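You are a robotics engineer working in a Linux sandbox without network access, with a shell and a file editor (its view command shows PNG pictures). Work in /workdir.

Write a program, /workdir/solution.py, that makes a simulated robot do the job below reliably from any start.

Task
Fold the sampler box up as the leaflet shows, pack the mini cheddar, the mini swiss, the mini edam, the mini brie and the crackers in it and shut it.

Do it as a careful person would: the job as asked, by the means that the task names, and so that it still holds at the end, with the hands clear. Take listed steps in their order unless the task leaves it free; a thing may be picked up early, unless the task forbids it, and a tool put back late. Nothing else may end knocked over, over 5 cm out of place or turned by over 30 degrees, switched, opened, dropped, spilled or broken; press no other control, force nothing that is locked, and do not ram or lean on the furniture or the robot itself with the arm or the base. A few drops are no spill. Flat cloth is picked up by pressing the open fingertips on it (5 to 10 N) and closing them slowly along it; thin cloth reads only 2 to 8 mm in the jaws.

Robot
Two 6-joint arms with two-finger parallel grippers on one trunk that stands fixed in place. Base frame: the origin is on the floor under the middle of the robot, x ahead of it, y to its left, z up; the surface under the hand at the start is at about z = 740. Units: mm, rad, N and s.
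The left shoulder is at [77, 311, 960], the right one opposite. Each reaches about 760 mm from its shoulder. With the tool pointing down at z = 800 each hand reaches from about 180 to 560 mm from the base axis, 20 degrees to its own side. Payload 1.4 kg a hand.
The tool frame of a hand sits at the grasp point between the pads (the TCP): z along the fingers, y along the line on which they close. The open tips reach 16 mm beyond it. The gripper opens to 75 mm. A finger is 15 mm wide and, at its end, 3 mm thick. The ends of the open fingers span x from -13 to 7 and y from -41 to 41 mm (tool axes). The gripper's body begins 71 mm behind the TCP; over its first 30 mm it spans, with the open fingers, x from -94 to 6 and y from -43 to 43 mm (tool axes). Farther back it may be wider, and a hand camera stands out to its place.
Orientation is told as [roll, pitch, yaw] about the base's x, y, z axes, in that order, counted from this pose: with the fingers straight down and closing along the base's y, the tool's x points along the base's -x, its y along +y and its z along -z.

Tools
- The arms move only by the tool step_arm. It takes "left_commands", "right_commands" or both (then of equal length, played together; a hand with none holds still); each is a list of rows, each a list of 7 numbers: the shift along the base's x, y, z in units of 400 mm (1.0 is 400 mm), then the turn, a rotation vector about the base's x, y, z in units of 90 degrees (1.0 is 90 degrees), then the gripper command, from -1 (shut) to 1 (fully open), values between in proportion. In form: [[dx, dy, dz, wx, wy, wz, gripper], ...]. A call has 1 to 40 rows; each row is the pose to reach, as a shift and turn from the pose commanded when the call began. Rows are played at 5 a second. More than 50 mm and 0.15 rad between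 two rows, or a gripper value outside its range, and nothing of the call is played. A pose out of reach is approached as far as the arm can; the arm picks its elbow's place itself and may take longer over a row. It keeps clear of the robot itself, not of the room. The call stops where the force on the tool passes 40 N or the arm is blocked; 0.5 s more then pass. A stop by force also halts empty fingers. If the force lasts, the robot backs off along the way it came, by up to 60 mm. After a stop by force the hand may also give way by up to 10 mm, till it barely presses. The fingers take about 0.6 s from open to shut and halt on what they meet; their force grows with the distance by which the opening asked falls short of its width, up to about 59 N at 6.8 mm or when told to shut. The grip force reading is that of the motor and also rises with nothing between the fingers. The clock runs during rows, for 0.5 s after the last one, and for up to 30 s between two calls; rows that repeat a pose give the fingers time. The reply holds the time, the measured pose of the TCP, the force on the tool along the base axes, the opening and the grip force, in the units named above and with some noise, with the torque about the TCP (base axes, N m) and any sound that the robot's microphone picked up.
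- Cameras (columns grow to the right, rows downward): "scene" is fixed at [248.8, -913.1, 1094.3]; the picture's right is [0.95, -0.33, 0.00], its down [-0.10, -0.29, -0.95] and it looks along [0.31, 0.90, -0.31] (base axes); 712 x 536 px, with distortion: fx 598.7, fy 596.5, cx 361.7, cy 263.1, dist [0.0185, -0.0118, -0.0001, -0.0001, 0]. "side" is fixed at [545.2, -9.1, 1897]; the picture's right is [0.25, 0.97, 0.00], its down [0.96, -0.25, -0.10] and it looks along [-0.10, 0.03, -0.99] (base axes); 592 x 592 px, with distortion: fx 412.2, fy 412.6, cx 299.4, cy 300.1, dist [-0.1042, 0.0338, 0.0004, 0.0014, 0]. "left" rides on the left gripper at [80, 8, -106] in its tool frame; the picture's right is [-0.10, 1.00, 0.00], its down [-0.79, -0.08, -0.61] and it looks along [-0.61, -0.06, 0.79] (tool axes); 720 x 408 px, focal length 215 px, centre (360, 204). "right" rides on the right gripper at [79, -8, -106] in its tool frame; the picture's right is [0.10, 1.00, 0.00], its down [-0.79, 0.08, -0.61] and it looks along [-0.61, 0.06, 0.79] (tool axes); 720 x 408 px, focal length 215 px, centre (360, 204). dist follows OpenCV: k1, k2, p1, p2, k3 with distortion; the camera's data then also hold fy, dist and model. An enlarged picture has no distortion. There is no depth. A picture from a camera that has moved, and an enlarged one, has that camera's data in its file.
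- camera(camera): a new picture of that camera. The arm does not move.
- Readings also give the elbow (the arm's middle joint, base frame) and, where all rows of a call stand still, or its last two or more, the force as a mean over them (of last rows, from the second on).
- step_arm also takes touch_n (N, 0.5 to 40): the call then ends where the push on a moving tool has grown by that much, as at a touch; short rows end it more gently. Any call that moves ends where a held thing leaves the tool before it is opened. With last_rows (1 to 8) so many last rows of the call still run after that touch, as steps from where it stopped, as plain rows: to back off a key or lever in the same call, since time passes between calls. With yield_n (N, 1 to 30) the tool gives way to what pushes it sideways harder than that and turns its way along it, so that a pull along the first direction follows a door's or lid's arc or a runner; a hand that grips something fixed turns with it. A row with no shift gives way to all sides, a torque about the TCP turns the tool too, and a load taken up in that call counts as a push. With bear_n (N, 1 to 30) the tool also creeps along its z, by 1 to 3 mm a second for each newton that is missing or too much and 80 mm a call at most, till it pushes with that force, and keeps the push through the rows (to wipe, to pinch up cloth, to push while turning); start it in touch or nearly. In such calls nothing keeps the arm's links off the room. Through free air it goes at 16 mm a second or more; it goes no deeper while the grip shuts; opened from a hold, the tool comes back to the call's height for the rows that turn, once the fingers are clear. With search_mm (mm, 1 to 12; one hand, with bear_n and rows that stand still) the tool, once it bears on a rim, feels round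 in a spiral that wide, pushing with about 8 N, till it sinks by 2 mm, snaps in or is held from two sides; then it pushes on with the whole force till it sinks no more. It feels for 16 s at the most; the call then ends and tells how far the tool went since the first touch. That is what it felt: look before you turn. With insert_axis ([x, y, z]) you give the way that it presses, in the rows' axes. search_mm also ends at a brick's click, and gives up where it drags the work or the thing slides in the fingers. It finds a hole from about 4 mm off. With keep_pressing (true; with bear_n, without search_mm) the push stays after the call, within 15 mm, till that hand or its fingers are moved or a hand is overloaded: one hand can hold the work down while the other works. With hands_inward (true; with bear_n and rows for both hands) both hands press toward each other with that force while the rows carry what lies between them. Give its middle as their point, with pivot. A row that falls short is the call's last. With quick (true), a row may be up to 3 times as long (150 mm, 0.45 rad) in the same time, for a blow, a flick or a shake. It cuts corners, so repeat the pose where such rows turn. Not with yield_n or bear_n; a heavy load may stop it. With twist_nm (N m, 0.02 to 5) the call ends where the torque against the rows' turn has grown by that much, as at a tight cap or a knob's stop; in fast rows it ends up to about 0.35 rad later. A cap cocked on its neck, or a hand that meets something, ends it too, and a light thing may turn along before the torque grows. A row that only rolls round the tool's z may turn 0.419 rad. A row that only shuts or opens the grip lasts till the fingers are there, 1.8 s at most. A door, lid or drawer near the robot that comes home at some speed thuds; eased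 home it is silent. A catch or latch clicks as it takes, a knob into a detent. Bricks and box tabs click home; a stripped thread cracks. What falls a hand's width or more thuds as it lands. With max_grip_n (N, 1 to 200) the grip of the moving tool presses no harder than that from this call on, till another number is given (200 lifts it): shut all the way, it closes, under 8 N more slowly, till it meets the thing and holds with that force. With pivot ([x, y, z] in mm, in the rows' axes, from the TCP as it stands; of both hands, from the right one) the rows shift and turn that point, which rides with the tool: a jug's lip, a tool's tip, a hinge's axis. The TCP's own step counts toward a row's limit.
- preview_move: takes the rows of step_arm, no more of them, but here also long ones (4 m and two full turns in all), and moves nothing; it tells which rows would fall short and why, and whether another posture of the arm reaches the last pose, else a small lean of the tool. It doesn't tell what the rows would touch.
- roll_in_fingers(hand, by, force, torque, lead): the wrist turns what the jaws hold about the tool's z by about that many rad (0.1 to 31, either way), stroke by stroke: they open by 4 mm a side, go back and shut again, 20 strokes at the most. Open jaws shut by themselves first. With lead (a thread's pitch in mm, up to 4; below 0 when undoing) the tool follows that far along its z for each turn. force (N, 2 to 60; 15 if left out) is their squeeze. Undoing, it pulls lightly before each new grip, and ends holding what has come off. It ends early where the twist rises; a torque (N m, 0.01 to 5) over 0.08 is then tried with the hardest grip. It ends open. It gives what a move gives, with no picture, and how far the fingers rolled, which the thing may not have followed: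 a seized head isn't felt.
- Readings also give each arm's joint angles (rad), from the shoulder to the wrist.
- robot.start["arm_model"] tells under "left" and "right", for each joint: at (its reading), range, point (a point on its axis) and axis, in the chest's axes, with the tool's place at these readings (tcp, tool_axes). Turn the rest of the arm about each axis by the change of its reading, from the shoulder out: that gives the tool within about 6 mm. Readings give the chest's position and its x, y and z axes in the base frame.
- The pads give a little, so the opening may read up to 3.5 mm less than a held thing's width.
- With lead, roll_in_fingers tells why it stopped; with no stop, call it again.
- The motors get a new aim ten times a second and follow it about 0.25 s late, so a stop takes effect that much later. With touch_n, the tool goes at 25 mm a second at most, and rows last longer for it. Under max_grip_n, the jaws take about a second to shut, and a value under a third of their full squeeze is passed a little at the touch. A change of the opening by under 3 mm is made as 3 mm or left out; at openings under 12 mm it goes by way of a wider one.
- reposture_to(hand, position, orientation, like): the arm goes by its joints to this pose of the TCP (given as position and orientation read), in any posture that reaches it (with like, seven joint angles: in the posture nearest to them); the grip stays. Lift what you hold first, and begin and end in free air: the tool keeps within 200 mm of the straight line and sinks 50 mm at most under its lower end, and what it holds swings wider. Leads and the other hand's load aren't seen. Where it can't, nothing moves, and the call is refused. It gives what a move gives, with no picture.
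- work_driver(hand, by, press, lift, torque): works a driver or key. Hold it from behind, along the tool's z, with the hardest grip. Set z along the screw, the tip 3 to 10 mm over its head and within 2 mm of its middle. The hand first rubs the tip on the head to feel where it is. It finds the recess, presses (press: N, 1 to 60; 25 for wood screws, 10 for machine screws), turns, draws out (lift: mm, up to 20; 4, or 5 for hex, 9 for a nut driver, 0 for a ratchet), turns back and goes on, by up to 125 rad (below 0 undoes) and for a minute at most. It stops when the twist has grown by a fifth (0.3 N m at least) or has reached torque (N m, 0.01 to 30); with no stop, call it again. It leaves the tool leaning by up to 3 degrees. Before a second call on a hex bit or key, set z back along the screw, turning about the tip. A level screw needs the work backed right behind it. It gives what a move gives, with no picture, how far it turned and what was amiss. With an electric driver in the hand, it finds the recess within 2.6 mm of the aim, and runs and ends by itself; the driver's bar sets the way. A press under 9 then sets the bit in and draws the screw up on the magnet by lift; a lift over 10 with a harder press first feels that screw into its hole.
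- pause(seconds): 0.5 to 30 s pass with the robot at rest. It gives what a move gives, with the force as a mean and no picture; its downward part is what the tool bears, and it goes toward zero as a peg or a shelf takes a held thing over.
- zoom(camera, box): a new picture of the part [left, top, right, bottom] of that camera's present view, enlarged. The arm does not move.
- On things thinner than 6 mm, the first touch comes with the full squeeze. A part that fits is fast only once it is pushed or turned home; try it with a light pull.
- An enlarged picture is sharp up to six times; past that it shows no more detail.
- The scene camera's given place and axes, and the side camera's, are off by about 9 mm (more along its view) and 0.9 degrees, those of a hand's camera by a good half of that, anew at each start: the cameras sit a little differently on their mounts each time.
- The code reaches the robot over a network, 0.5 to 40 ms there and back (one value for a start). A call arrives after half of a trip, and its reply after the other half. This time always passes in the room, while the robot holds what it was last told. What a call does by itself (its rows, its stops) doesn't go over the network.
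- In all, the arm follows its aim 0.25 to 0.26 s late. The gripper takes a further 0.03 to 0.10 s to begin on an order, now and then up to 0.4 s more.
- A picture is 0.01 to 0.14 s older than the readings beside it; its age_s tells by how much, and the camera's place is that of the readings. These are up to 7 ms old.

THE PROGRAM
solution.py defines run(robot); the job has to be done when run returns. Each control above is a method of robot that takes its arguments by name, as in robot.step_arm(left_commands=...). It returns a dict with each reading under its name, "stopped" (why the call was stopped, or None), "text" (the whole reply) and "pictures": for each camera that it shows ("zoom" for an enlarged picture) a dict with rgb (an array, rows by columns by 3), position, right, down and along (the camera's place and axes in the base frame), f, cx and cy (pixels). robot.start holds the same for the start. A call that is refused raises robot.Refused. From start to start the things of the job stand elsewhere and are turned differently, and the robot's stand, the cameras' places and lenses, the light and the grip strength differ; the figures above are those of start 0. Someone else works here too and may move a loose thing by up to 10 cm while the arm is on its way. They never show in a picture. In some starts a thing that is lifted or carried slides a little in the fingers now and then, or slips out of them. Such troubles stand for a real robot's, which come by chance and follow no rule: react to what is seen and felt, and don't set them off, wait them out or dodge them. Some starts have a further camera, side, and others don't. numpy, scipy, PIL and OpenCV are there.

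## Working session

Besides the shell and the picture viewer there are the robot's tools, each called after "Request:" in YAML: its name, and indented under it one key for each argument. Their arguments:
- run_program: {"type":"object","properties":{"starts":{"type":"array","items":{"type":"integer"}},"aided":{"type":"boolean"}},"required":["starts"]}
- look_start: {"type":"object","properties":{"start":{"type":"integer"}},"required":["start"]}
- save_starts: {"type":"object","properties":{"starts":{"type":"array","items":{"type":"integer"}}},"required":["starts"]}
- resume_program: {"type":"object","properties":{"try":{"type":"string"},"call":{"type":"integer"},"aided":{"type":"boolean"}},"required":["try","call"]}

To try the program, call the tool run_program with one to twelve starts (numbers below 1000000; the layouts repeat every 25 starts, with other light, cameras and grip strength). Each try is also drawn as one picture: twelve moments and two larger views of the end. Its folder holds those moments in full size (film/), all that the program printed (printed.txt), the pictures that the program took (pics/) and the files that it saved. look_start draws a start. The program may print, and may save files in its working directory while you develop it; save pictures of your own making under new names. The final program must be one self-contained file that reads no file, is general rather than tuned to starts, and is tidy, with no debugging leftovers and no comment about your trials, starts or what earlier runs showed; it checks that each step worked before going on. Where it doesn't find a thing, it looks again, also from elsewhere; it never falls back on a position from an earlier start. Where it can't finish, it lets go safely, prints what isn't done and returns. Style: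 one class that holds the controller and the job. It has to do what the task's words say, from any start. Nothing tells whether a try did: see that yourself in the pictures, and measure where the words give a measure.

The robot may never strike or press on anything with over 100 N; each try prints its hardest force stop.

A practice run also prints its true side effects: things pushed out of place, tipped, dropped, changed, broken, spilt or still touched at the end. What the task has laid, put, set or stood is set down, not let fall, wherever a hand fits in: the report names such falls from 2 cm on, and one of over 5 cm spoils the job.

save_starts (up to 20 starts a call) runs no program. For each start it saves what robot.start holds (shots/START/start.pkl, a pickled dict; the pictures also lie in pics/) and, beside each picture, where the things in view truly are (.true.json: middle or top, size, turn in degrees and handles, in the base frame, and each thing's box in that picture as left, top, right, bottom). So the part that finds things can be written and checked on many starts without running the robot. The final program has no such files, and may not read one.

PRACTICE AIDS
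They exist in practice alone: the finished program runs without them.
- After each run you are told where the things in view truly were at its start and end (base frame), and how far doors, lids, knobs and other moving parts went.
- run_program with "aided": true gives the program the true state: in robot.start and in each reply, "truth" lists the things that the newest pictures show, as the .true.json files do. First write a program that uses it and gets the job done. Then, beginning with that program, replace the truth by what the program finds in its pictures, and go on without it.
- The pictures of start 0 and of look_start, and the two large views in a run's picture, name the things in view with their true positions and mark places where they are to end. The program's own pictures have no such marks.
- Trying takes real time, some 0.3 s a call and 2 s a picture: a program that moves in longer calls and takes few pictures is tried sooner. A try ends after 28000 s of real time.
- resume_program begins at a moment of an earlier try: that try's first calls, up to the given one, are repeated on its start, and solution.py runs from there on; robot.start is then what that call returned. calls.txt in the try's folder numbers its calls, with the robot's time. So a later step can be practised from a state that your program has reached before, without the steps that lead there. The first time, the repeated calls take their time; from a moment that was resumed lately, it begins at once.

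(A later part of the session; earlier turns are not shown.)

```bash
cd /workdir; cat src/job.py
```

```text
from sight import *

ENOUGH, SCANT = 0.85, 0.6
EARS_SPLAYED = -28.0


class Job(Sight):
    # ---- carrying strokes out

    def arrive(self, stroke, name=None):
        """Bring the hand over the work, and see that the work is still where it was."""
        self.working = stroke.hand
        self.travel(stroke.hand, stroke.q[0], stroke.keys[0].gap, 2)
        self.confirm(stroke.hand, stroke.keys[2].tip, name)

    def approach(self, stroke):
        """From over the work to the stroke's second key, just clear of it."""
        h, near = stroke.hand, stroke.keys[1]
        self.follow({h: [near]}, 1, 3)
        self.settle(h, near)
        if norm(self.miss(h, near)) > 14:
            raise Setback("the hand is held off its way")

    def begin(self, stroke, pin=None):
        self.arrive(pin or stroke)
        if pin:
            self.approach(pin)
            self.follow({pin.hand: pin.keys[2:3]})
            self.follow({pin.hand: pin.keys[3:]})
            self.arrive(stroke)
        self.approach(stroke)
        return stroke.hand, stroke.keys

    def finish(self, stroke, pin=None, **angles):
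        self.angles.update(angles)
        self.stand_by(stroke.hand)
        if pin:
            self.withdraw(pin.hand, 65 * UP)
            self.stand_by(pin.hand)

    def lift(self, name, stroke):
        h, keys = self.begin(stroke)
        self.follow({h: keys[2:3]})
        for attempt in range(4):
            nip = keys[16:29] if attempt else keys[3:16]
            self.follow({h: nip[:1]}, 1)
            self.follow({h: nip[1:2]}, 4, max_grip_n=15)
            self.follow({h: nip[2:-2]})
            held = self.gap(h) > FLAT_FOLDS[name.strip("+-")][0] - 10
            self.follow({h: nip[-2:]}, 1)
            if attempt and held:
                break
        self.follow({h: keys[-1:]})
        self.finish(stroke, **{name: rest_angle(LIFT_TOP)})

    def fold(self, name, top, stroke, pin):
        h, keys = self.begin(stroke, pin)
        self.follow({h: keys[2:7]})
        self.follow({h: keys[7:-7]}, every=2, patience=2, max_grip_n=15)
        self.follow({h: keys[-7:-4]}, every=2, most=10, patience=2)
        self.settle(h, keys[-5], 2.5, 2, False, 10)
        self.trim[h] = self.trim[h] / 3
        self.follow({h: keys[-4:]}, every=2)
        self.finish(stroke, pin, **{**dict.fromkeys(subtree(name), EARS_SPLAYED), name: rest_angle(top)})

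    def fold_ear(self, name, top, stroke, pin):
        h, keys = self.begin(stroke, pin)
        self.follow({h: keys[2:-4]}, every=2, patience=1, most=4)
        self.follow({h: keys[-4:-3]}, 3, max_grip_n=7)
        self.follow({h: keys[-3:]})
        self.finish(stroke, pin, **{name: rest_angle(top)})

    def raise_front(self, stroke, pin):
        h, keys = self.begin(stroke, pin)
        self.follow({h: keys[2:6]})
        self.follow({h: keys[6:]}, every=3)
        self.finish(stroke, pin, front=33, top=3, inner=27)

    def crease_top(self, stroke):
        h, keys = self.begin(stroke)
        self.follow({h: keys[2:3]}, 1, 3)
        self.settle(h, keys[2])
        self.follow({h: keys[3:4]}, 4, max_grip_n=45)
        self.follow({h: keys[4:-2]}, 0, 3, most=5)
        self.follow({h: keys[-2:-1]}, 2)
        self.follow({h: keys[-1:]})
        self.finish(stroke, front=30, top=rest_angle(CREASED), inner=12)

    def roll(self, stroke, pin):
        h, keys = self.begin(stroke, pin)
        self.follow({h: keys[2:-5]}, every=2, most=5, patience=1, max_grip_n=55)
        self.trim[h] = np.zeros(6)
        self.follow({h: keys[-5:-4]}, 3)
        self.follow({h: keys[-5:-4]}, 3, max_grip_n=15)
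        self.follow({h: keys[-4:-3]}, 2)
        self.follow({h: keys[-3:-2]}, 1)
        self.follow({h: keys[-2:]})
        self.finish(stroke, pin, front=90, top=78, inner=102)

    def seat_tabs(self, stroke):
        h, keys = self.begin(stroke)
        self.follow({h: keys[2:3]}, 1, 4)
        self.follow({h: keys[3:4]}, 5, max_grip_n=11)
        self.follow({h: keys[4:5]}, 3)
        self.follow({h: keys[5:6]}, 1)
        self.follow({h: keys[6:7]}, 2)
        self.follow({h: keys[7:]})
        self.finish(stroke)

    def press_tabs(self, stroke):
        h, keys = self.begin(stroke)
        for k in keys[2:-2]:
            self.follow({h: [k]}, 2)
            if norm(self.miss(h, k)) > 8:
                raise Setback("the fingers are off the wall's top")
            if self.clicked:
                break
        self.follow({h: keys[-2:]})
        self.finish(stroke)

    def prop(self, stroke, pin):
        h, keys = self.begin(stroke, pin)
        self.follow({h: keys[2:3]}, 1, 4)
        self.follow({h: keys[3:4]}, 4, max_grip_n=6)
        self.follow({h: keys[4:-2]}, every=4)
        self.follow({h: keys[-2:-1]}, 2)
        self.follow({h: keys[-1:]})
        self.finish(stroke, pin, back=15, lid=-3)

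    def swing(self, stroke, pin):
        h, keys = self.begin(stroke, pin)
        self.follow({h: keys[2:]}, every=4)
        self.finish(stroke, pin, back=32, lid=0)

    def brace(self, stroke, last=-2):
        self.approach(stroke)
        self.follow({stroke.hand: stroke.keys[2:last]}, 1, 3)

    def shut(self, closer, front_brace, tuck, back_brace):
        rear, h, bent = closer.hand, tuck.hand, "tilt" in closer.pick
        self.arrive(front_brace)
        self.brace(front_brace)
        self.arrive(closer)
        self.approach(closer)
        self.follow({rear: closer.keys[2:-2 if bent else None]}, 0, 4, patience=1)
        self.angles.update(back=90, lid=closer.keys[-1].angles["lid"])
        self.follow({h: front_brace.keys[-2:]})
        self.travel(h, tuck.q[0], tuck.keys[0].gap, 2)
        self.brace(tuck, 3)
        if not bent:
            self.withdraw(rear, -45 * closer.keys[-1].R[:, 2])
            self.travel(rear, back_brace.q[0], 0.0, 2)
            self.brace(back_brace)
        *_, braced, away, over = (closer if bent else back_brace).keys
        for attempt in range(3):
            keys = [raised(k, -1.5 * attempt, 3 * attempt * self.outward("back"), k.step) for k in tuck.keys]
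            for k in keys[3:9]:
                self.follow({h: [k], rear: [changed(braced, push=braced.push - k.push * [1, 1, 0, 0, 0, 0])]}, 1, 3, most=4, max_grip_n=200)
            self.trim[h] = self.trim[h] / 3
            for k in keys[9:-2]:
                self.follow({h: [k], rear: [braced]}, 1)
            if self.miss(h, tuck.keys[-3])[2] < 4:
                break
        self.follow({h: tuck.keys[-2:]})
        self.follow({rear: [away, over]})
        self.angles.update(lid=90, flap=90)
        self.stand_by()

    def shift(self, goal, stroke):
        h, keys = self.begin(stroke)
        self.follow({h: keys[2:3]}, 1, 4)
        self.follow({h: keys[3:4]}, 4, max_grip_n=25)
        self.follow({h: keys[4:-2]}, 0, 3)
        self.settle(h, keys[-3], 1.5, 2)
        self.place = goal
        self.follow({h: keys[-2:-1]}, 2)
        self.follow({h: keys[-1:]})
        self.finish(stroke)

    def fetch(self, name, stroke):
        self.arrive(stroke, name)
        self.approach(stroke)
        self.follow({stroke.hand: stroke.keys[2:]})
        self.items[name] = changed(self.items[name], place=stroke.pick["goal"])
        self.finish(stroke)

    def grasp(self, h, item, down):
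        """The jaws close slowly to little less than the item's width, since a limit on their force alone is passed at the touch."""
        for opening in item.width - item.give - 0.3 * np.arange(4):
            for _ in range(2):
                self.follow({h: [changed(down, opening=opening)]}, 2, max_grip_n=2)
            if self.squeeze(h) > 2:
                p, R = self.pose(h)
                return SimpleNamespace(name=item.name, corners=(item_corners(item, item.place) - p) @ R, opening=opening)
            self.follow({h: [down]}, 4)
        raise Setback(f"the {item.name} was missed")

    def carry(self, name, pick, put):
        h, (over, near, down) = pick.hand, pick.keys
        self.arrive(pick, name)
        self.approach(pick)
        self.follow({h: [down]}, 1, 4)
        self.carrying = self.grasp(h, self.items[name], down)
        try:
            self.follow({h: [changed(over if self.is_inside(self.items[name].place) else near, opening=self.carrying.opening)]})
            self.set_down(name, put)
        except Setback:
            if self.has_lost_load():
                self.carrying = None
                self.withdraw(h, 20 * UP, gap=down.gap)
            elif self.carrying:
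                self.set_down(name, pick, check=False)
            raise
        finally:
            self.carrying = None
        self.finish(put)

    def set_down(self, name, stroke, check=True):
        h, (over, near, down) = stroke.hand, (changed(k, opening=self.carrying.opening) for k in stroke.keys)
        inside = self.is_inside(stroke.pick["place"])
        self.travel(h, stroke.q[0 if inside else 1], near.opening, 2)
        if self.has_lost_load():
            raise Setback(f"the {name} has slipped")
        if inside and check:
            self.confirm(h, down.tip)
        self.follow({h: [near]}, 1, 3)
        self.settle(h, near)
        self.follow({h: [down]}, 1, 4)
        self.carrying, opening = None, self.gap(h) + 9
        self.note(name, stroke.pick["place"])
        self.follow({h: [changed(down, opening=opening)]}, 3)
        self.follow({h: [changed(k, opening=opening) for k in (near, over)]})

    def retreat(self):
        """Let go, back out along the fingers and stand by."""
        for h in (self.working, OTHER[self.working]) * 2:
            p, R = self.pose(h)
            with suppress(Setback):
                if p[2] < TABLE + 150:
                    gripping = self.squeeze(h) > 1 and self.gap(h) > 1
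                    self.withdraw(h, -35 * R[:, 2], 35 * UP, gap=min(self.gap(h) + 20 * gripping, 75))
            with suppress(Setback):
                self.stand_by(h)
        for h in HANDS:
            if not self.is_parked(h, 0.3):
                with suppress(Setback):
                    self.escape(h)

    # ---- deciding what to do

    def attempt(self, label, plan, action, *arguments, most=10):
        """Carry a plan out, unless it has none or has failed too often."""
        if self.tries(label) >= most:
            raise Stuck(label)
        self.tried.setdefault(label, []).append(plan.strokes)
        if not plan.strokes:
            raise Setback(f"no way to {label}")
        action(*arguments, *plan.strokes)

    def tries(self, label):
        return len(self.tried.get(label, ()))

    def afresh(self, label):
        """The present knowledge, to plan other strokes with than those that were tried for a step."""
        return self.supposing(shunned=[stroke for strokes in self.tried.get(label, ()) for stroke in strokes])

    def panel_step(self, name, top, home):
        if self.angles[name] > 14:
            return step("fold the " + name, home, lambda job: job.plan_fold(name, top), partial(self.fold, name, top))

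        def plan(job):
            lift, then = job.plan_lift(name), job.supposing(angles={**job.angles, name: 22}).plan_fold(name, top)
            return changed(min(lift, then, key=lambda p: p.score), strokes=lift.strokes)

        return step("lift the " + name, home, plan, partial(self.lift, name))

    def folding_steps(self):
        """The steps that the leaflet allows next; none once the box is folded up."""
        a = self.angles

        def x_for(side):
            return 432 if self.outward(side)[0] < 0 else 400

        sides = [side for side in SIDES if a[side] < 77 and all(a[ear] < 30 for ear in subtree(side)[1:])]
        if sides:
            return [self.panel_step(side, 152, (x_for(side), 30)) for side in sides]
        ears = [ear for ear in EARS if a[ear] < (72 if "front" in ear else 80) and a["back"] < 8]
        if ears:
            return [step("fold the " + ear, (x_for(PANELS[ear].parent), 20), lambda job, ear=ear: job.plan_ear(ear, 175),
                         partial(self.fold_ear, ear, 175)) for ear in ears]
        if not self.latched:
            if sum(a[name] for name in ROLLED) < 14:
                return [step("lift the inner wall", (432, 110), lambda job: job.plan_lift("inner"), partial(self.lift, "inner"))]
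            if a["front"] < 18 and a["top"] < 25:
                return [step("raise the front wall", (425, 110), lambda job: job.plan_front(job.raise_options), self.raise_front)]
            if a["top"] < 35:
                return [step("crease the wall's top", (425, 110), lambda job: job.plan_alone(job.crease_options), self.crease_top)]
            return [step("roll the front wall", (425, 110), lambda job: job.plan_front(job.roll_options), self.roll)]
        if not self.clicked and self.tries("press the tabs home") > self.tries("seat the tabs") < 3:
            return [step("seat the tabs", (425, 110), lambda job: job.plan_alone(job.seat_options), self.seat_tabs)]
        if not self.clicked and self.tries("press the tabs home") < 4:
            return [step("press the tabs home", (425, 110), lambda job: job.plan_alone(job.press_options), self.press_tabs)]
        if a["back"] < 8:
            wings = [wing for wing in WINGS if a[wing] < 84]
            if wings:
                return [self.panel_step(wing, 172, (425, 110)) for wing in wings]
            if a["flap"] < 48:
                return [self.panel_step("flap", 106, (425, 110))]
            return [step("raise the lid", (425, 110), lambda job: job.plan_prop(), self.prop)]
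        if a["back"] < 24:
            return [step("fold the back wall", (425, 110), lambda job: job.plan_swing(), self.swing)]
        return []

    def home_place(self, home, dx=0.0, dy=0.0, dyaw=0.0):
        """The box square to the robot, with its lid to the side where it is now."""
        side = np.sign(self.outward("front")[1])
        return np.array([home[0] + dx, side * (home[1] + dy), self.place[2] + wrapped(np.pi * (side > 0) + rad(dyaw) - self.place[2])])

    def room_at(self, place, points):
        """Free room between points and the box at a place."""
        return np.min([block_room(panel_block(name, frame), points) for name, frame in panel_frames(place, self.angles).items()], 0)

    def fit_places(self, home):
        """Places near home where the box lies on the table and clear of the leaflet, the nearest first."""
        offsets = sorted(product((0, 14, -14, 28, -28, -42), (0, 40, -40), (0, 10, -10)), key=lambda d: norm(np.divide(d, (14, 35, 5))))
        for place in (self.home_place(home, *offset) for offset in offsets):
            corners = self.supposing(place=place).box_corners(12)
            if place[0] > self.table[0][0] + 85 and all(block_room(block, corners).min() > 0 for block in self.furniture):
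                yield place

    def is_near(self, place):
        return (np.abs(place - self.place) < (16, 40, rad(7))).all()

    def advance(self, steps):
        """Do one of the steps, or first make room for it or bring the box to where it can be done."""
        steps = [changed(s, plan=lambda job, s=s: s.plan(job.afresh(s.label))) for s in steps]
        plan, chosen = max(((s.plan(self), s) for s in steps), key=lambda pair: pair[0].score)
        if plan.margin < ENOUGH or not self.is_near(self.home_place(chosen.home)):
            bare = self.supposing(items={})
            free, chosen = max(((s.plan(bare), s) for s in steps), key=lambda pair: pair[0].score)
            if self.standing_walls() and self.tries("make way to " + chosen.label) < 3:
                best, goal = plan_of(), None
                for place in islice(self.fit_places(chosen.home), 20):
                    there = min(chosen.plan(bare.supposing(place=place)), bare.plan_shift(np.linspace(self.place, place, 4)),
                                key=lambda p: p.score)
                    if there.score > best.score:
                        best, goal = there, place
                    if there.margin >= ENOUGH and there.score > 1.5:
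                        break
                if best.score > free.score + 0.8 or goal is not None and not self.is_near(goal):
                    return self.bring_box(goal, "make way to " + chosen.label)
            plan = chosen.plan(self)
            if self.unpacked() and plan.margin < min(ENOUGH, free.margin - 0.15):
                tips = np.array([k.tip for stroke in free.strokes for k in stroke.keys])
                return self.set_aside(min(self.unpacked(), key=lambda name: norm(tips - frame_at(self.items[name].place)[1]).min()))
        self.attempt(chosen.label, plan, chosen.action)

    def bring_box(self, goal, label):
        places = np.linspace(self.place, goal, 4)
        for name in self.unpacked():
            centre = frame_at(self.items[name].place)[1][None] + UP * ITEM_HEIGHT / 2
            if not self.is_inside(self.items[name].place) and min(self.room_at(place, centre)[0] for place in places[1:]) < 42:
                return self.set_aside(name)
        self.attempt(label, self.afresh(label).plan_shift(places), self.shift, goal)

    def unpacked(self):
        return [name for name in ITEMS if name in self.items and name not in self.packed]

    def room_for(self, name, points):
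        """Free room round points of the table for an item; none near the table's edges."""
        points = points + UP * ITEM_HEIGHT / 2
        inside = (points[..., :2] > self.table[0] + 50).all(-1) & (points[..., :2] < self.table[1] - 50).all(-1)
        return inside * np.min([self.room_at(self.place, points), *(block_room(block, points) for block in self.obstacles(name))], 0)

    def spare_places(self, name):
        """Clear places within reach; crosswise to the arm is best, as an item can then be taken either way round."""
        places = {}
        for h in HANDS:
            foot = self.arms[h].points[0]
            rings = [(radius, rad(bearing) * np.sign(foot[1])) for radius in (300, 370, 440, 500, 560) for bearing in range(-38, 75, 7)]
            points = np.array([foot * LEVEL + TABLE * UP + radius * turn(UP * heading)[:, 0] for radius, heading in rings])
            for point, (_, heading), room in zip(points, rings, self.room_for(name, points)):
                cost = 0.002 * norm(point[:2] - self.items[name].place[:2]) + 0.08 * max(65 - room, 0)
                for yaw in (0, 60, 90, 120, 180, -60, -90, -120) if room > 45 else ():
                    places[point[0], point[1], heading + rad(yaw)] = cost + 0.008 * abs(abs(yaw) - 90)
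        return places

    def set_aside(self, name):
        """Put an item beyond the ends of the blank, or as nearly so as there is room."""
        side = np.sign(self.outward("front")[1])

        def short(place):
            return max(min(side * place[1] + 430, 400 - side * place[1]), 0)

        least = np.clip(short(self.items[name].place) - 20, 0, 60)
        self.relocate(name, {place: cost + 0.05 * short(place) for place, cost in self.spare_places(name).items() if short(place) <= least})

    def relocate(self, name, places):
        plan = self.afresh("move the " + name).plan_move(name, places)
        if plan.margin > SCANT:
            return self.attempt("move the " + name, plan, self.carry, name)
        self.attempt("fetch the " + name, self.afresh("fetch the " + name).plan_fetch(name), self.fetch, name)

    def plan_fetch(self, name):
        """The best slide toward an arm, along a clear way, to where the item can be grasped."""
        start, strokes = frame_at(self.items[name].place)[1], []
        for h in HANDS:
            foot, goals = self.arms[h].points[0], {}
            for way, bearing in product((50, 90, 130, 180, 230), range(-75, 76, 15)):
                path = start + np.linspace(0.3, 1, 6)[:, None] * way * (turn(UP * rad(bearing)) @ unit((foot - start) * LEVEL))
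                if self.room_for(name, path).min() > 40:
                    reach = norm((foot - path[-1]) * LEVEL)
                    goals[(*path[-1, :2], self.items[name].place[2])] = 0.012 * max(reach - 500, 0) + 0.003 * way + 0.008 * abs(bearing)
            good = self.graspable(h, name, goals)
            strokes += self.fetch_options(h, name, {goal: cost + 2 * (goal not in good) for goal, cost in goals.items()})
        return best_alone(strokes)

    def fits_in(self, name, place):
        """Whether an item at a place in the box is clear of the others, and of the walls where the lid's wings and flap come down."""
        item = changed(self.items[name], place=place)
        spots = seen_from(self.place, item_corners(item, place))[:, :2]
        return (np.abs(spots - [0, 1.5]) < (84, 81)).all() and all(overlap(item, other) < 30 for other in self.items.values() if other.name != name)

    def slots(self, name):
        """Free places for an item in the box: best the cheddar's in the middle, with the wedges pointing to it, else any."""
        near = -np.sign(cos(np.degrees(self.place[2])))
        best = {"cheddar": [(-11 * near, 0, 0)], "crackers": [(41 * near, y, 0) for y in (48, -48)]}.get(
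            name, [(41 * sx, y, 90 - 90 * sx) for sx in (1, -1) for y in (48, -48)])
        for spots in (best, product(*[(-55, -41, -20, 0, 20, 41, 55)] * 2, (0, 90, 180, 270))):
            places = {tuple(placed_on(self.place, vec(x, y + 1.5, rad(yaw + extra)))) for x, y, yaw in spots for extra in self.items[name].turns}
            free = {place: 0.0 for place in places if self.fits_in(name, place)}
            if any(self.grips_for(h, name, free) for h in HANDS):
                break
        return free

    def grips_for(self, h, name, places):
        return {tuple(o.pick["grip"]): 0 for o in self.grasp_options(h, name, places) if o.margin > SCANT}

    def straighten(self, name):
        """An item that has fallen into the box where no hand can take it is slid clear of the walls and of the others."""
        place, label = self.items[name].place, "slide the " + name
        goals = {tuple(place + way * turn(UP * rad(bearing))[:, 0]): 0.02 * way for way in (10, 20, 32) for bearing in range(0, 360, 30)}
        goals = {goal: cost for goal, cost in goals.items() if self.fits_in(name, goal)}
        good = set().union(*(self.graspable(h, name, goals) for h in HANDS))
        goals, job = {goal: cost + 2 * (goal not in good) for goal, cost in goals.items()}, self.afresh(label)
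        plan = job.plan_alone(lambda h: job.fetch_options(h, name, goals))
        if self.tries(label) >= 3 or not plan.strokes:
            return self.note(name, place)
        self.attempt(label, plan, self.fetch, name)

    def pack(self, name):
        """Lay an item in the box, or first to where a hand can take it the way that a free slot needs."""
        goal, label = next(self.fit_places((400, 20)), self.place), "pack the " + name
        if not self.is_near(goal) and self.tries("make way to pack") < 3:
            return self.bring_box(goal, "make way to pack")
        slots, inside = self.slots(name), self.is_inside(self.items[name].place)
        plan = self.afresh(label).plan_move(name, slots)
        if inside and (plan.margin < ENOUGH or self.tries(label) >= 6):
            return self.straighten(name)
        if plan.margin > SCANT:
            return self.attempt(label, plan, self.carry, name, most=12)
        places = self.spare_places(name)
        self.relocate(name, {place: places[place] for h in HANDS for place in self.graspable(h, name, places, self.grips_for(h, name, slots))})

    def work(self):
        """Do the next thing that the job needs; False once there is none."""
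        self.observe()
        if self.is_shut():
            return False
        steps = self.folding_steps()
        if steps:
            self.advance(steps)
        elif self.unpacked():
            self.pack(max(self.unpacked(), key=lambda name: self.is_inside(self.items[name].place)))
        elif len(self.items) < len(ITEMS) and self.tries("find the goods") < 2:
            self.attempt("find the goods", plan_of(), None)
        else:
            self.advance([step("shut the lid", (405, 20), lambda job: job.plan_shut(), self.shut)])
        return True

    def run(self):
        try:
            self.survey()
            self.loop()
        except (Setback, Stuck) as reason:
            print("Not done:", reason)
        missing = [name for name in ITEMS if name not in self.packed]
        if missing:
            print("Not seen in the box:", ", ".join(missing))

    def loop(self):
        for _ in range(150):
            try:
                if not self.work():
                    return
            except Setback:
                self.retreat()
        raise Stuck("too many setbacks")
```

```bash
cd /workdir; cat src/strokes.py
```

```text
from planner import *

# Panels that begin flat on the table: their length, and the stretch of their crease where the fingers fit.
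FLAT_FOLDS = {"side": (53.3, (-80, 80)), "wing": (45.0, (220, 312)), "flap": (44.5, (-65, 65)), "inner": (51.3, (-22, 22))}
CREASE_MOMENT = 265.0
LIFT_TOP = 48.0
CREASED, TUCKED = 105.0, 108.0
# Rolling the front wall: its angle, the inner wall's angle to it, the finger's reach along that, the push inward and down.
# At the end the tabs scrape along the floor, so the fingers go down to them.
ROLLING = [(0, 0, 30, 0, 0), (48, 76, 30, 3, 2), (60, 82, 30, 3, 2), (72, 80, 30, 4, 1), (82, 75, 31, 5, 1), (90, 72, 33, 6, 1),
           (90, 85, 35, 4, 3), (90, 100, 37, 2, 5), (90, 112, 38, 2, 5), (90, 125, 40, 2, 6), (90, 137, 44, 3, 7), (90, 147, 49, 3, 7),
           (90, 155, 53, 3, 5), (90, 164, 51, 3, 0), (90, 172, 49, 3, -2)]
FLIPS, PITCHES = spread((1, -1)), (-15, 0, 15, 30)


class Strokes(Planner):
    # ---- strokes on the box

    def crease(self, name, along=0.0):
        """A point on a crease, the way out along the unfolded panel and the way that the panel folds."""
        panel = PANELS[name]
        R, t = self.frames()[panel.parent]
        return t + apply(R, panel.point + np.abs(panel.axis) * along), R @ panel.out, R[:, 2]

    def edge_key(self, name, edge, angles, R, gap, touch, force, depth, clear=0.0, step=6.0, slope=0.0):
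        """The finger, reaching depth past a point on a panel's edge, pushes on its outer face."""
        axes, origin = self.frames(**angles)[name]
        normal, radial = axes[..., 2], axes @ PANELS[name].out
        across, corner = np.cross(radial, normal), origin + apply(axes, edge - UP * CARD / 2)
        down = apply(turn(across * rad(-slope)), unit(R[..., 2] - across * dot(R[..., 2], across)))
        by_tip = dot(down, normal) > 0
        down, facing = np.where(by_tip, -radial, down), np.where(by_tip, normal, np.cross(down, across))
        slant = np.maximum(np.arccos(np.clip(dot(facing, normal), -1, 1)) - rad(25), 0)
        return key(corner + depth * down - clear * facing, R, gap, force * (normal - np.tan(slant) * radial), step, touch, angles)

    def pin_options(self, h, panel, spots, blocks, force=24.0):
        """The open fingers hold a panel down on the table."""
        def family(spot, heading, pitch):
            R, point = hand_axes(AHEAD, pitch=pitch, skew=heading), self.spot(panel, spot[:, :1], spot[:, 1:], 2.5)
            on = key(point, R, 65, touch=(low_corner(pitch), 0))
            return [raised(on, 65), raised(on, 6), raised(on, -1, step=4), key(point, R, 65, -force * UP, touch=(low_corner(pitch), 0))]

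        spots = {spot: cost for spot, cost in spots.items() if self.spot(panel, *spot)[0] > self.table[0][0] + 40}
        choices = {"spot": spots, "heading": spread(range(0, 360, 24)), "pitch": spread(PITCHES, 0.008)}
        flat = [name for name, (axes, _) in self.frames().items() if name in ("base", "lid", "back", "front", "top") and axes[2, 2] > 0.99]
        return self.options(h, family, choices, flat, blocks=self.obstacles() + blocks, keep=200, need=7)

    def pinned(self, strokes, panel, spots, cost=None):
        """The best stroke of either hand, with the other hand holding a panel down."""
        plans = []
        for h in HANDS:
            options = strokes(h)
            plans.append(self.best_pair(options, options and self.pin_options(OTHER[h], panel, spots, self.swept(options[0].keys)), cost))
        return best_plan(plans)

    def lift_options(self, h, name):
        """One fingertip holds the card down by a crease, the other nips the panel's edge and lifts it, twice."""
        length, stretch = FLAT_FOLDS[name.strip("+-")]
        (_, out, up), inside, wide = self.crease(name), 12.0, length + 22

        def reach(angle):
            outward, upward = inside + length * cos(angle) + 0.5 * sin(angle), length * sin(angle) - 0.5 * cos(angle) - 2.5
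            return outward * out + upward * up, np.degrees(np.arctan2(upward, outward))

        def family(along, flip, pitch):
            inner = self.crease(name, along)[0] - inside * out + 2.5 * up

            def pose(angle, lift, force, outer_force, gap=None, since=0, **more):
                span, slope = reach(angle)
                R = hand_axes(out, reach(since)[1] - reach(0)[1] - slope + 2 * (outer_force > 0), pitch, flip)
                return key(inner + lift * up, R, gap or norm(span), -(force + outer_force) * up, touch=(low_corner(pitch), -flip),
                           angles={name: angle}, couple=np.cross(span, -outer_force * up), **more)

            def nip(since, angles):
                return ([pose(0, 0, 22, 5, wide), pose(0, 0, 22, 5, opening=0)]
                        + [pose(a, 0, 28, -ramp(a, since, since + 15) * CREASE_MOMENT / length, since=since, opening=0) for a in angles]
                        + [pose(angles[-1] / 2, 0, 15, 0, since=since, opening=0), pose(angles[-1] / 2, 0, 4, 0, wide, since)])

            return ([pose(0, 65, 0, 0, wide), pose(0, 6, 0, 0, wide, step=10), pose(0, -2, 0, 0, wide, step=3)]
                    + nip(0, (1.5, 3, 5, 7, 9, 12, 15, 18, 22)) + nip(6, np.r_[8, 10, 13, 17, np.linspace(22, LIFT_TOP, 5)])
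                    + [pose(LIFT_TOP / 2, 65, 0, 0, wide, 6, step=18)])

        def cost(along):
            """The inner finger needs the table under it, and the outer one must not catch on the table's edge."""
            hinge, edge = self.crease(name, along)[0][0], self.table[0][0]
            caught = hinge + (length + 18) * out[0] < edge < hinge + length * out[0] + 6
            return 0.001 * abs(along) + 2.5 * caught + 5 * (hinge - inside * out[0] < edge + 8)

        choices = {"along": {along: cost(along) for along in np.linspace(*stretch, 5)}, "flip": FLIPS, "pitch": spread(PITCHES, 0.03)}
        return self.options(h, family, choices, (name, PANELS[name].parent, "front"))

    def plan_lift(self, name):
        return self.plan_alone(lambda h: self.lift_options(h, name))

    def fold_options(self, h, name, top):
        """A pad under a lifted edge pushes the panel over to top degrees and eases it back."""
        length, stretch = FLAT_FOLDS[name.strip("+-")]
        panel, start, out = PANELS[name], self.angles[name], self.outward(name)

        def need(angle):
            """The force that the crease takes, and more where a side's ears meet the floor."""
            return 5.2 * ramp(angle, start, max(start + 12, 2.2 * start - 25)) + (name in SIDES) * (0.8 * (angle > 60) + 0.45 * max(angle - 131, 0))

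        def family(along, flip, skew, lean, pitch):
            edge = panel.point + np.abs(panel.axis) * along + length * panel.out
            depth = np.clip((length * sin(start) - 2) / cos(lean), 4, 10)

            def pose(angle, force, **more):
                R = hand_axes(out, lean + (np.clip(lean, 0, 12) - lean) * ramp(angle, 60, 130), pitch, flip, skew)
                return self.edge_key(name, edge, {name: angle}, R, 75 - 33 * ramp(angle, 45, 90), (low_corner(pitch), flip), force,
                                     depth + (10 - depth) * ramp(angle + lean, 75, 100), **more)

            near = raised(pose(start, 0, clear=9), 9 * sin(lean), out * (2 + depth * sin(np.maximum(lean, 0))), 10)
            away = raised(pose(rest_angle(top) + 4, 0, clear=3), 12, step=8)
            angles = np.maximum.accumulate([start + 6, start + 14, 40, 55, 70, *np.linspace(90, top, 6)])
            return ([raised(near, 65), near, pose(start, 0, step=4)] + [pose(angle, need(angle)) for angle in angles]
                    + [pose(0.85 * top, 2, step=10), pose(0.7 * top, 0.5, step=10), away, raised(away, 40)])

        choices = {"along": spread(np.linspace(*stretch, 5), 0.001), "flip": FLIPS, "skew": spread((-15, 0, 15), 0.06),
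                   "lean": spread((-5, 5, 15, 28), 0.03, 28), "pitch": spread(PITCHES, 0.012)}
        return self.options(h, family, choices, (name,))

    def plan_fold(self, name, top):
        panel = PANELS[name]
        middle, along = ACROSS * 251 * (panel.parent == "lid"), np.abs(panel.axis)
        spots = {tuple((middle + a * panel.out + b * along)[:2]): 0.002 * (10 - a) for a in (-55, -20, 10) for b in (-70, -35, 0, 35, 70)}
        return self.pinned(lambda h: self.fold_options(h, name, top), panel.parent, spots,
                           lambda stroke, pin: ((stroke.pick["along"] - along[:2] @ pin.pick["spot"]) / 90) ** 2)

    def ear_options(self, h, name, top):
        """One finger sweeps an ear inward; the other, outside the wall, pinches it on to top degrees."""
        side = PANELS[name].parent
        sx, sy, out = PANELS[side].out[0], PANELS[name].out[1], self.outward(side)
        rest, first = self.angles[side], self.angles[name]

        def family(lean, pitch, flip, skew):
            R = hand_axes(out, lean, pitch, flip, skew)
            corner = np.where(dot(R[..., 0], self.outward(name)) < 0, 5, np.minimum(0.4 * pitch - 18, -5))

            def pose(angle, wall, clear, force=0.0, step=6.0):
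                angles = {name: angle, side: wall}
                point = self.spot(name, sx * (120 + 9 * ramp(angle, 10, 80)), sy * (148 - 16 * ramp(angle, 25, 95)), -CARD / 2 - clear, **angles)
                return key(point, R, 20 + 38 * ramp(angle, 0, 90), force * self.frames(**angles)[name][0][:, 2], step, (corner, -flip), angles)

            def pinch(angle, gap, **more):
                angles = {name: angle, side: 90 - lean}
                point = self.spot(side, sx * 129, sy * (98.2 - 34 * abs(cos(angle))), -CARD / 2, **angles)
                return key(point, R, gap, touch=(corner, flip), angles=angles, **more)

            near, away = pose(first, rest, 24, step=9), raised(pinch(120, 75), 0, 20 * out)
            sweep = np.maximum((first / 2 + 5, 15, 30, 45, 60, 80, 100, 120), first)
            return ([raised(near, 50), near, pose(first, rest, 9)]
                    + [pose(angle, min(rest + 3, 88), np.interp(angle, [0, 90, 120], [9, 4, 0]), 1.2, 7) for angle in sweep]
                    + [pinch(125, 36), pinch(top, 2 * CARD + 34 * sin(top), opening=0), pinch(120, 40), away, raised(away, 50)])

        choices = {"lean": spread((-10, 0, 10, 20), 0.02, 15), "pitch": spread(PITCHES, 0.015), "flip": FLIPS, "skew": spread((-15, 0, 15), 0.04)}
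        return self.options(h, family, choices, (name, side), leeway=9)

    def plan_ear(self, name, top):
        spots = {(x, PANELS[name].out[1] * y): 0.4 * ((y - 120) / 90) ** 2 for x in (-50, 0, 50) for y in (-20, 20, 60, 115)}
        return self.pinned(lambda h: self.ear_options(h, name, top), "base", spots)

    def raise_options(self, h):
        """The back of the shut fingers, under the inner wall's lifted edge, pushes the front wall up."""
        out, start = self.outward("front"), self.angles
        depth = np.clip(self.spot("inner", 0, -212.6, -CARD / 2)[2] - TABLE - 5, 3, 10)

        def family(along, flip, lean, pitch):
            def pose(front, bend, force, clear=0, step=10):
                angles = {"front": max(front, start["front"]), "top": start["top"] + bend, "inner": start["inner"] + bend}
                return self.edge_key("inner", vec(along, -214, 0), angles, hand_axes(out, lean, pitch, flip), 0, (low_corner(pitch), -flip),
                                     force, depth + (21 - depth) * ramp(front, 5, 40), clear + 3, step, slope=-17)

            near, away = pose(0, 0, 0, clear=9), pose(32, 5, 0, clear=14)
            return ([raised(near, 65), near, pose(0, 0, 0, step=4)]
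                    + [pose(front, min(front / 2, 7), 3 * ramp(front, 0, 10), step=8) for front in (5, 12, 25, 40, 60, 82)]
                    + [pose(55, 7, 0), away, raised(away, 45, 30 * out)])

        choices = {"along": spread((-50, -15, 15, 50), 0.004), "flip": FLIPS, "lean": spread((28, 35), 0.03, 35), "pitch": spread(PITCHES, 0.02)}
        return self.options(h, family, choices, pressed=ROLLED)

    def crease_options(self, h):
        """The pads clamp the inner wall together with the narrow top, so that the top's own crease has to give."""
        out, start = self.outward("front"), self.angles
        first = 90 - sum(start[name] for name in ROLLED)

        def family(along, flip, pitch):
            def pose(front, lean, gap, back=0.0, force=0.0, **more):
                R, angles = hand_axes(out, lean, pitch, flip), {"front": front, "top": 90 - lean - front, "inner": 0}
                axes, origin = self.frames(front=front)["front"]
                return key(origin + apply(axes, vec(along, -154.7, 0)) + back * (cos(lean) * UP + sin(lean) * out), R, gap, -force * axes[:, 2],
                           touch=(low_corner(pitch) / 2, 0), angles=angles, couple=force * 50 * np.cross(out, UP), **more)

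            front, rest = start["front"], 90 - 28 - rest_angle(CREASED)
            bends = [pose(front + u * (20 - front), first + u * (70 - CREASED - first), CARD, force=6 * (u > 0), opening=0) for u in np.linspace(0, 1, 6)]
            return ([pose(front, first, 44, 90), pose(front, first, 44, 25, step=12), pose(front, first, 24), *bends, pose(28, rest, CARD, opening=0),
                     pose(28, rest, 40, 6), pose(28, rest, 40, 85, step=15)])

        choices = {"along": spread((-40, -15, 15, 40), 0.002), "flip": FLIPS, "pitch": spread((-15, 0, 15), 0.04)}
        return self.options(h, family, choices, pressed=ROLLED)

    def astride_key(self, along, flip, pitch, height, gap=3 * CARD, force=0.0, **more):
        return key(self.spot("base", along, -98.3, height), hand_axes(self.outward("front"), 0, pitch, flip), gap, -force * UP,
                   touch=(low_corner(pitch), 0), angles=dict.fromkeys(ROLLED, 90), **more)

    def roll_options(self, h):
        """One fingertip leads the inner wall, and rolls it over the ears once the other has stood the front wall up; both pinch it home."""
        out, start = self.outward("front"), self.angles

        def family(along, flip, lean, pitch):
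            def pose(front, over, reach, inward=0.0, down=0.0, clear=0.0, **more):
                front, over = max(front, start["front"]), max(over, start["top"] + start["inner"])
                angles = {"front": front, "top": min(0.7 * over, 80), "inner": over - min(0.7 * over, 80)}
                point = self.spot("inner", along, -161.3 - reach, -CARD / 2 - clear - 3 * max(cos(front + over - 60), 0), **angles)
                span = self.spot("front", along, -143, -CARD / 2 - clear, **angles) - point
                tilt = np.clip(np.degrees(np.arctan2(-span[..., 2:], dot(span, out))), 0, lean)
                gap = np.maximum(dot(span, out) / cos(tilt), -span[..., 2:] / np.maximum(sin(tilt), 0.01))
                return key(point, hand_axes(out, tilt, pitch, flip), np.minimum(gap, 72), -inward * out - down * UP,
                           touch=(low_corner(pitch), -flip), angles=angles, **more)

            near, astride = pose(0, 0, 30, clear=12, step=10), partial(self.astride_key, along, flip, pitch)
            return ([raised(near, 50, 30 * out), near] + [pose(*row) for row in ROLLING]
                    + [astride(height, force=force, opening=0) for height, force in ((8, 0), (5, 12), (8, 0))]
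                    + [astride(10, 36), astride(80, 36, step=15)])

        choices = {"along": spread((-50, -25, 0, 25, 50), 0.002), "flip": FLIPS, "lean": spread((35, 40, 45), 0.05, 45), "pitch": spread(PITCHES, 0.02)}
        return self.options(h, family, choices, ("base",), (*ROLLED, *EARS[:2]))

    def seat_options(self, h):
        """The pads, shut lightly on the rolled wall, slide down it and drag its tabs into their slots."""
        def family(along, flip, pitch):
            astride = partial(self.astride_key, along, flip, pitch)
            return ([astride(110, 36), astride(65, 36, step=15), astride(22, 36, step=10)]
                    + [astride(22, opening=0), astride(6, force=27, opening=0, step=1.2), astride(8, opening=0)]
                    + [astride(10, 36), astride(80, 36, step=15)])

        choices = {"along": spread((-45, 0, 45), 0.003), "flip": FLIPS, "pitch": spread(PITCHES, 0.02)}
        return self.options(h, family, choices, ("base",), (*ROLLED, *EARS[:2]))

    def press_options(self, h):
        """The fingertips, set across the rolled wall's top, press its tabs home."""
        def family(along, flip, skew):
            point, R = self.spot("base", along, -95.0, 56), hand_axes(self.outward("side+"), flip=flip, skew=skew)
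            on = key(point, R, 20, step=4)
            return [raised(on, 55), raised(on, 8), *(key(point, R, 20, -force * UP) for force in (4, 11, 18, 25, 31)), on, raised(on, 55)]

        choices = {"along": {-40: 0.0, 0: 0.4, 40: 0.0}, "flip": FLIPS, "skew": spread((-12, 0, 12), 0.03)}
        return self.options(h, family, choices, pressed=(*ROLLED, *EARS[:2]))

    def plan_alone(self, strokes):
        return best_alone(stroke for h in HANDS for stroke in strokes(h))

    def plan_front(self, strokes):
        spots = {(x, y): 0.004 * y for x in (-55, -25, 0, 25, 55) for y in (20, 40, 60)}
        return self.pinned(strokes, "base", spots, lambda stroke, pin: 0.5 * ((stroke.pick["along"] - pin.pick["spot"][0]) / 60) ** 2)

    def prop_options(self, h, wing):
        """A light grip on a wing bends the back wall up, with the lid; the wing turns between the pads."""
        out, hinge = self.outward(wing), frame_at(self.place)[0][:, 0]

        def family(flip, pitch, along):
            def pose(back, gap=3, **more):
                angles = {"back": back, "lid": min(back / 2, 8)}
                R = turn(hinge * rad(pitch * back / 60)) @ hand_axes(out, 90 - self.angles[wing], 0, flip)
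                return key(self.spot(wing, PANELS[wing].out[0] * 117, along, **angles) + R[..., 2] * 4, R, gap, angles=angles, step=14, **more)

            first = max(self.angles["back"], 0)
            near, rest = pose(first, 36), pose(12, 36)
            return ([raised(near, 80), raised(near, 35), near] + [pose(max(back, first), opening=0) for back in (0, 10, 25, 42, 60, 35, 12)]
                    + [rest, raised(rest, 50)])

        return self.options(h, family, {"flip": FLIPS, "pitch": spread((0, 15, 30), 0.005), "along": spread((240, 270, 300), 0.002, 300)}, pressed=WINGS)

    def plan_prop(self):
        spots = {(x, y): -0.002 * y for x in (-50, 0, 50) for y in (-55, -30, 0)}
        return self.pinned(lambda h: [stroke for wing in WINGS for stroke in self.prop_options(h, wing)], "base", spots)

    def swing_options(self, h, top, release):
        """A pad under the lid's end swings the back wall upright and the lid on to top degrees."""
        out, back, lid = self.outward("back"), self.angles["back"], self.angles["lid"]
        upright, top = min(lid + 12, max(top, lid)), max(top, lid)

        def family(along, flip, skew, lean, pitch):
            R = hand_axes(out, lean, pitch, flip, skew)

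            def pose(back, lid, clear=0.0):
                return self.edge_key("lid", vec(along, 349, 0), {"back": back, "lid": lid}, R, 75, (low_corner(pitch), flip), 0,
                                     15 + 10 * ramp(back, 15, 40), clear, 14)

            near, away = pose(back, lid, 15), pose(34, rest_angle(top) - 3, 25)
            return ([raised(near, 50, 40 * out), near] + [pose(back + u * (91 - back), lid + u * (upright - lid)) for u in np.linspace(0, 1, 6)]
                    + [pose(91, angle) for angle in np.linspace(upright, top, 7)[1:]]
                    + release * [pose(70, (top + rest_angle(top)) / 2), away, raised(away, 30, 20 * out)])

        choices = {"along": spread((-62, -30, 0, 30, 62), 0.002), "flip": FLIPS, "skew": spread((-20, 0, 20), 0.02),
                   "lean": spread((35, 45, 55), 0.01, 45), "pitch": spread((-20, 0, 20, 40), 0.01)}
        return self.options(h, family, choices, ("lid", "flap"))

    def plan_swing(self):
        spots = {(x, y): -0.002 * y for x in (-50, 0, 50) for y in (-70, -50)}
        return self.pinned(lambda h: self.swing_options(h, 13, True), "base", spots)

    def tuck_options(self, h, start):
        """One fingertip takes over the half-shut lid; the other folds the flap in and holds it till the front wall does."""
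        out, rest = self.outward("front"), self.angles["flap"]

        def family(along, flip, pitch):
            def on_lid(lid, flap, behind, slant, gap=75, clear=0.0, push=0.0, step=6.0):
                angles = {"back": 90, "lid": lid, "flap": flap}
                return key(self.spot("lid", along, 347.5 - behind, -CARD / 2 - clear, **angles), hand_axes(out, slant + lid - 90, pitch, flip),
                           gap, push, step, (low_corner(pitch), -flip), angles)

            def on_flap(lid, flap, reach, force, clear, slant=36):
                angles = {"back": 90, "lid": lid, "flap": flap}
                gap = (reach * sin(flap) + CARD / 2 + clear) / sin(slant)
                return key(self.spot("flap", along, 347.5 + reach, -CARD / 2, **angles), hand_axes(out, slant + lid - 90, pitch, flip), gap,
                           force * self.frames(**angles)["flap"][0][:, 2], 5, (low_corner(pitch), flip), angles)

            near, home = on_lid(start, rest, 20, 60, clear=12), on_lid(91, 90, 40, 2)
            return [raised(near, 45, 15 * out), near, on_lid(62, rest, 20, 56, step=4), on_lid(63, rest, 20, 22), on_flap(63, rest, 33, 0, 0),
                    on_flap(64, (rest + TUCKED) / 2, 32, 2, 2), on_flap(66, TUCKED, 31, 3, 3), on_flap(73, TUCKED, 30, 3, 2),
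                    on_flap(80, TUCKED - 2, 24, 3, 0, 26), on_lid(86, 95, 54, 6, 59, push=-3 * UP), on_lid(87, 93, 44, 3, push=-3 * UP),
                    on_lid(91, 90, 40, 2, push=-7 * UP), home, raised(home, 55)]

        choices = {"along": spread((-50, -25, 0, 25, 50), 0.003), "flip": FLIPS, "pitch": spread(self.tuck_pitches, 0.01)}
        return self.options(h, family, choices, ("lid", "flap"), ROLLED)

    tuck_pitches = (-15, 0, 15)

    def brace_options(self, h, wall, along, start=90, lid=60):
        """The shut fingers stand against the front or back wall, once they have pushed it upright."""
        out = self.outward(wall)

        def family(tilt, spin, skew):
            def pose(angle, clear=0.0, push=0.0, step=4):
                angles = {"back": angle, "lid": lid}
                point = self.spot(wall, along, PANELS[wall].out[1] * 143, -CARD / 2 - 3, **angles) + clear * out
                return key(point, hand_axes(out, tilt, skew=skew) @ turn(UP * rad(spin)), 0, push, step, angles=angles)

            near, away = pose(start, 22 - start / 11, step=12), pose(90, 14, step=12)
            rise = [pose(start + u * (90 - start), push=-u * (start < 90) * (5 * out + 3 * UP)) for u in np.linspace(0, 1, 4)]
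            return [raised(near, 55, 35 * out), near, *rise, away, raised(away, 55, 35 * out)]

        choices = {"tilt": spread((28, 38, 48, 58), 0.01, 38), "spin": spread(range(0, 360, 45)), "skew": spread((-25, 0, 25), 0.01)}
        return self.options(h, family, choices, (wall, "lid"), (*SIDES, *EARS, "top", "inner"))

    def plan_shut(self):
        """A lid that has been bent before would come down on the back ears; then the back wall is pushed upright, not the lid."""
        rear, back, lid = "right" if self.outward("back")[1] < 0 else "left", self.angles["back"], self.angles["lid"]
        closers = self.swing_options(rear, 58, False) if lid < 20 else self.brace_options(rear, "back", 0, back, lid)
        takeover = self.best_pair(self.tuck_options(OTHER[rear], 58 if lid < 20 else lid), closers, during=slice(3), held=-1 if lid < 20 else -3)
        if not takeover.strokes:
            return takeover
        tuck, closer = takeover.strokes
        pairs = [self.best_pair([stroke], self.brace_options(OTHER[stroke.hand], wall, stroke.pick.get("along", 0)), held=-3)
                 for stroke, wall in ((closer, "front"), (tuck, "back"))]
        return changed(min(takeover, *pairs, key=lambda pair: pair.score), strokes=[*pairs[0].strokes, *pairs[1].strokes])

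    def shift_options(self, h, wall, places):
        """The fingers take an upright wall and slide the box through places."""
        panel, thickness = PANELS[wall], 9 if wall == "front" else CARD

        def family(along, flip, pitch):
            def astride(place, gap, **more):
                there = self.supposing(place=place)
                R, t = there.frames()[wall]
                point = t + apply(R, panel.point + np.abs(panel.axis) * along + 33 * panel.out + UP * (thickness - CARD) / 2)
                return key(point, hand_axes(there.outward(wall), 90 - self.angles[wall], pitch, flip), gap, **more)

            first, last = astride(places[0], 40, step=12), astride(places[-1], 40)
            return ([raised(first, 60), raised(first, 30), first] + [astride(place, thickness, opening=0, step=10) for place in places]
                    + [last, raised(last, 60)])

        choices = {"along": spread((-40, 0, 40), 0.005, 0 if wall == "front" else 40), "flip": FLIPS, "pitch": spread(PITCHES, 0.01)}
        return self.options(h, family, choices, pressed=PANELS)

    def standing_walls(self):
        return ["front"] if self.latched else [side for side in SIDES if self.angles[side] > 65]

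    def plan_shift(self, places):
        return best_alone(stroke for h in HANDS for wall in self.standing_walls() for stroke in self.shift_options(h, wall, places))

    def supposing(self, **fields):
        """A copy of the present knowledge with something changed, to plan with."""
        other = copy(self)
        vars(other).update(fields)
        return other

    # ---- strokes on the goods

    def grasp_options(self, h, name, places, grips=None, keep=40):
        """The open hand comes down on an item at one of the places; in the box it has less room to spare."""
        item, inside = self.items[name], any(map(self.is_inside, places))
        floor, height, spare, margin = (CARD, 75, 8, -3) if inside else (0, 60, 24, 1)
        if grips is None:
            grips = {grip: 0.015 * abs(grip[1]) for grip in product(FLIPS, (-30, -15, 0, 12, 23, 33, 41, 48), item.skews)}

        def family(place, grip):
            (axes, origin), (flip, pitch, skew) = frame_at(place), grip.T[..., None]
            R, corner = hand_axes(axes[..., 1], 0, pitch, flip, skew), low_corner(pitch)
            point = origin + apply(axes, vec(item.grip, -0.1 * skew, floor + 5)) + R[..., 0] * (corner + 2) + R[..., 2] * LEVEL * 7 / cos(pitch)
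            down = key(point, R, item.width + spare, step=10, touch=(corner, 0))
            return [raised(down, height), raised(down, item.height + 6, step=14), down]

        return self.options(h, family, {"place": places, "grip": grips}, ("base",), blocks=self.obstacles(name, margin), keep=keep)

    def graspable(self, h, name, places, grips=None):
        return {tuple(o.pick["place"]) for o in self.grasp_options(h, name, places, grips, keep=1000) if o.margin > 1}

    def plan_move(self, name, places):
        """The best grasp and set-down, by either hand, that bring an item to one of the places ({place: cost})."""
        plans = []
        for h in HANDS:
            picks = {tuple(o.pick["grip"]): o for o in self.grasp_options(h, name, {tuple(self.items[name].place): 0})}
            for put in self.grasp_options(h, name, places, {grip: o.cost - merit(min(o.margin, 1)) for grip, o in picks.items()}):
                pick = picks[tuple(put.pick["grip"])]
                plans.append(plan_of([pick, put], min(pick.margin, put.margin), pick.cost + places[tuple(put.pick["place"])]))
        return best_plan(plans)

    def fetch_options(self, h, name, goals):
        """The fingertips on an item's top slide it to one of the goals ({place: cost}); the hand leans only the way that they close."""
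        item = self.items[name]
        axes, origin = frame_at(item.place)
        top = origin + axes[:, 0] * item.grip / 3 + UP * item.height
        inward = unit((self.arms[h].points[0] - top) * LEVEL)

        def family(goal, hand):
            R, way = hand_axes(inward, hand[:, :1]) @ turn(UP * rad(hand[:, 1:])), frame_at(goal)[1] - origin
            near, last = key(top + 10 * UP, R, 0, step=12), key(top + way, R, 0)
            slide = [key(top + way * u, R, 0, 2 * (u > 0) * unit(way) - 5 * UP, 9) for u in np.linspace(0, 1, 4)]
            return [raised(near, 45, 15 * inward), near, key(top, R, 0, step=4), *slide, last, raised(last, 50)]

        hands = {(tilt, spin): 0.02 * abs(tilt - 12) for tilt in (0, 12, 25, 35, 45, 55, 62, 69) for spin in range(0, 360, 45)
                 if tilt * abs(sin(spin)) < 19}
        return self.options(h, family, {"goal": goals, "hand": hands}, blocks=self.obstacles(name))
```

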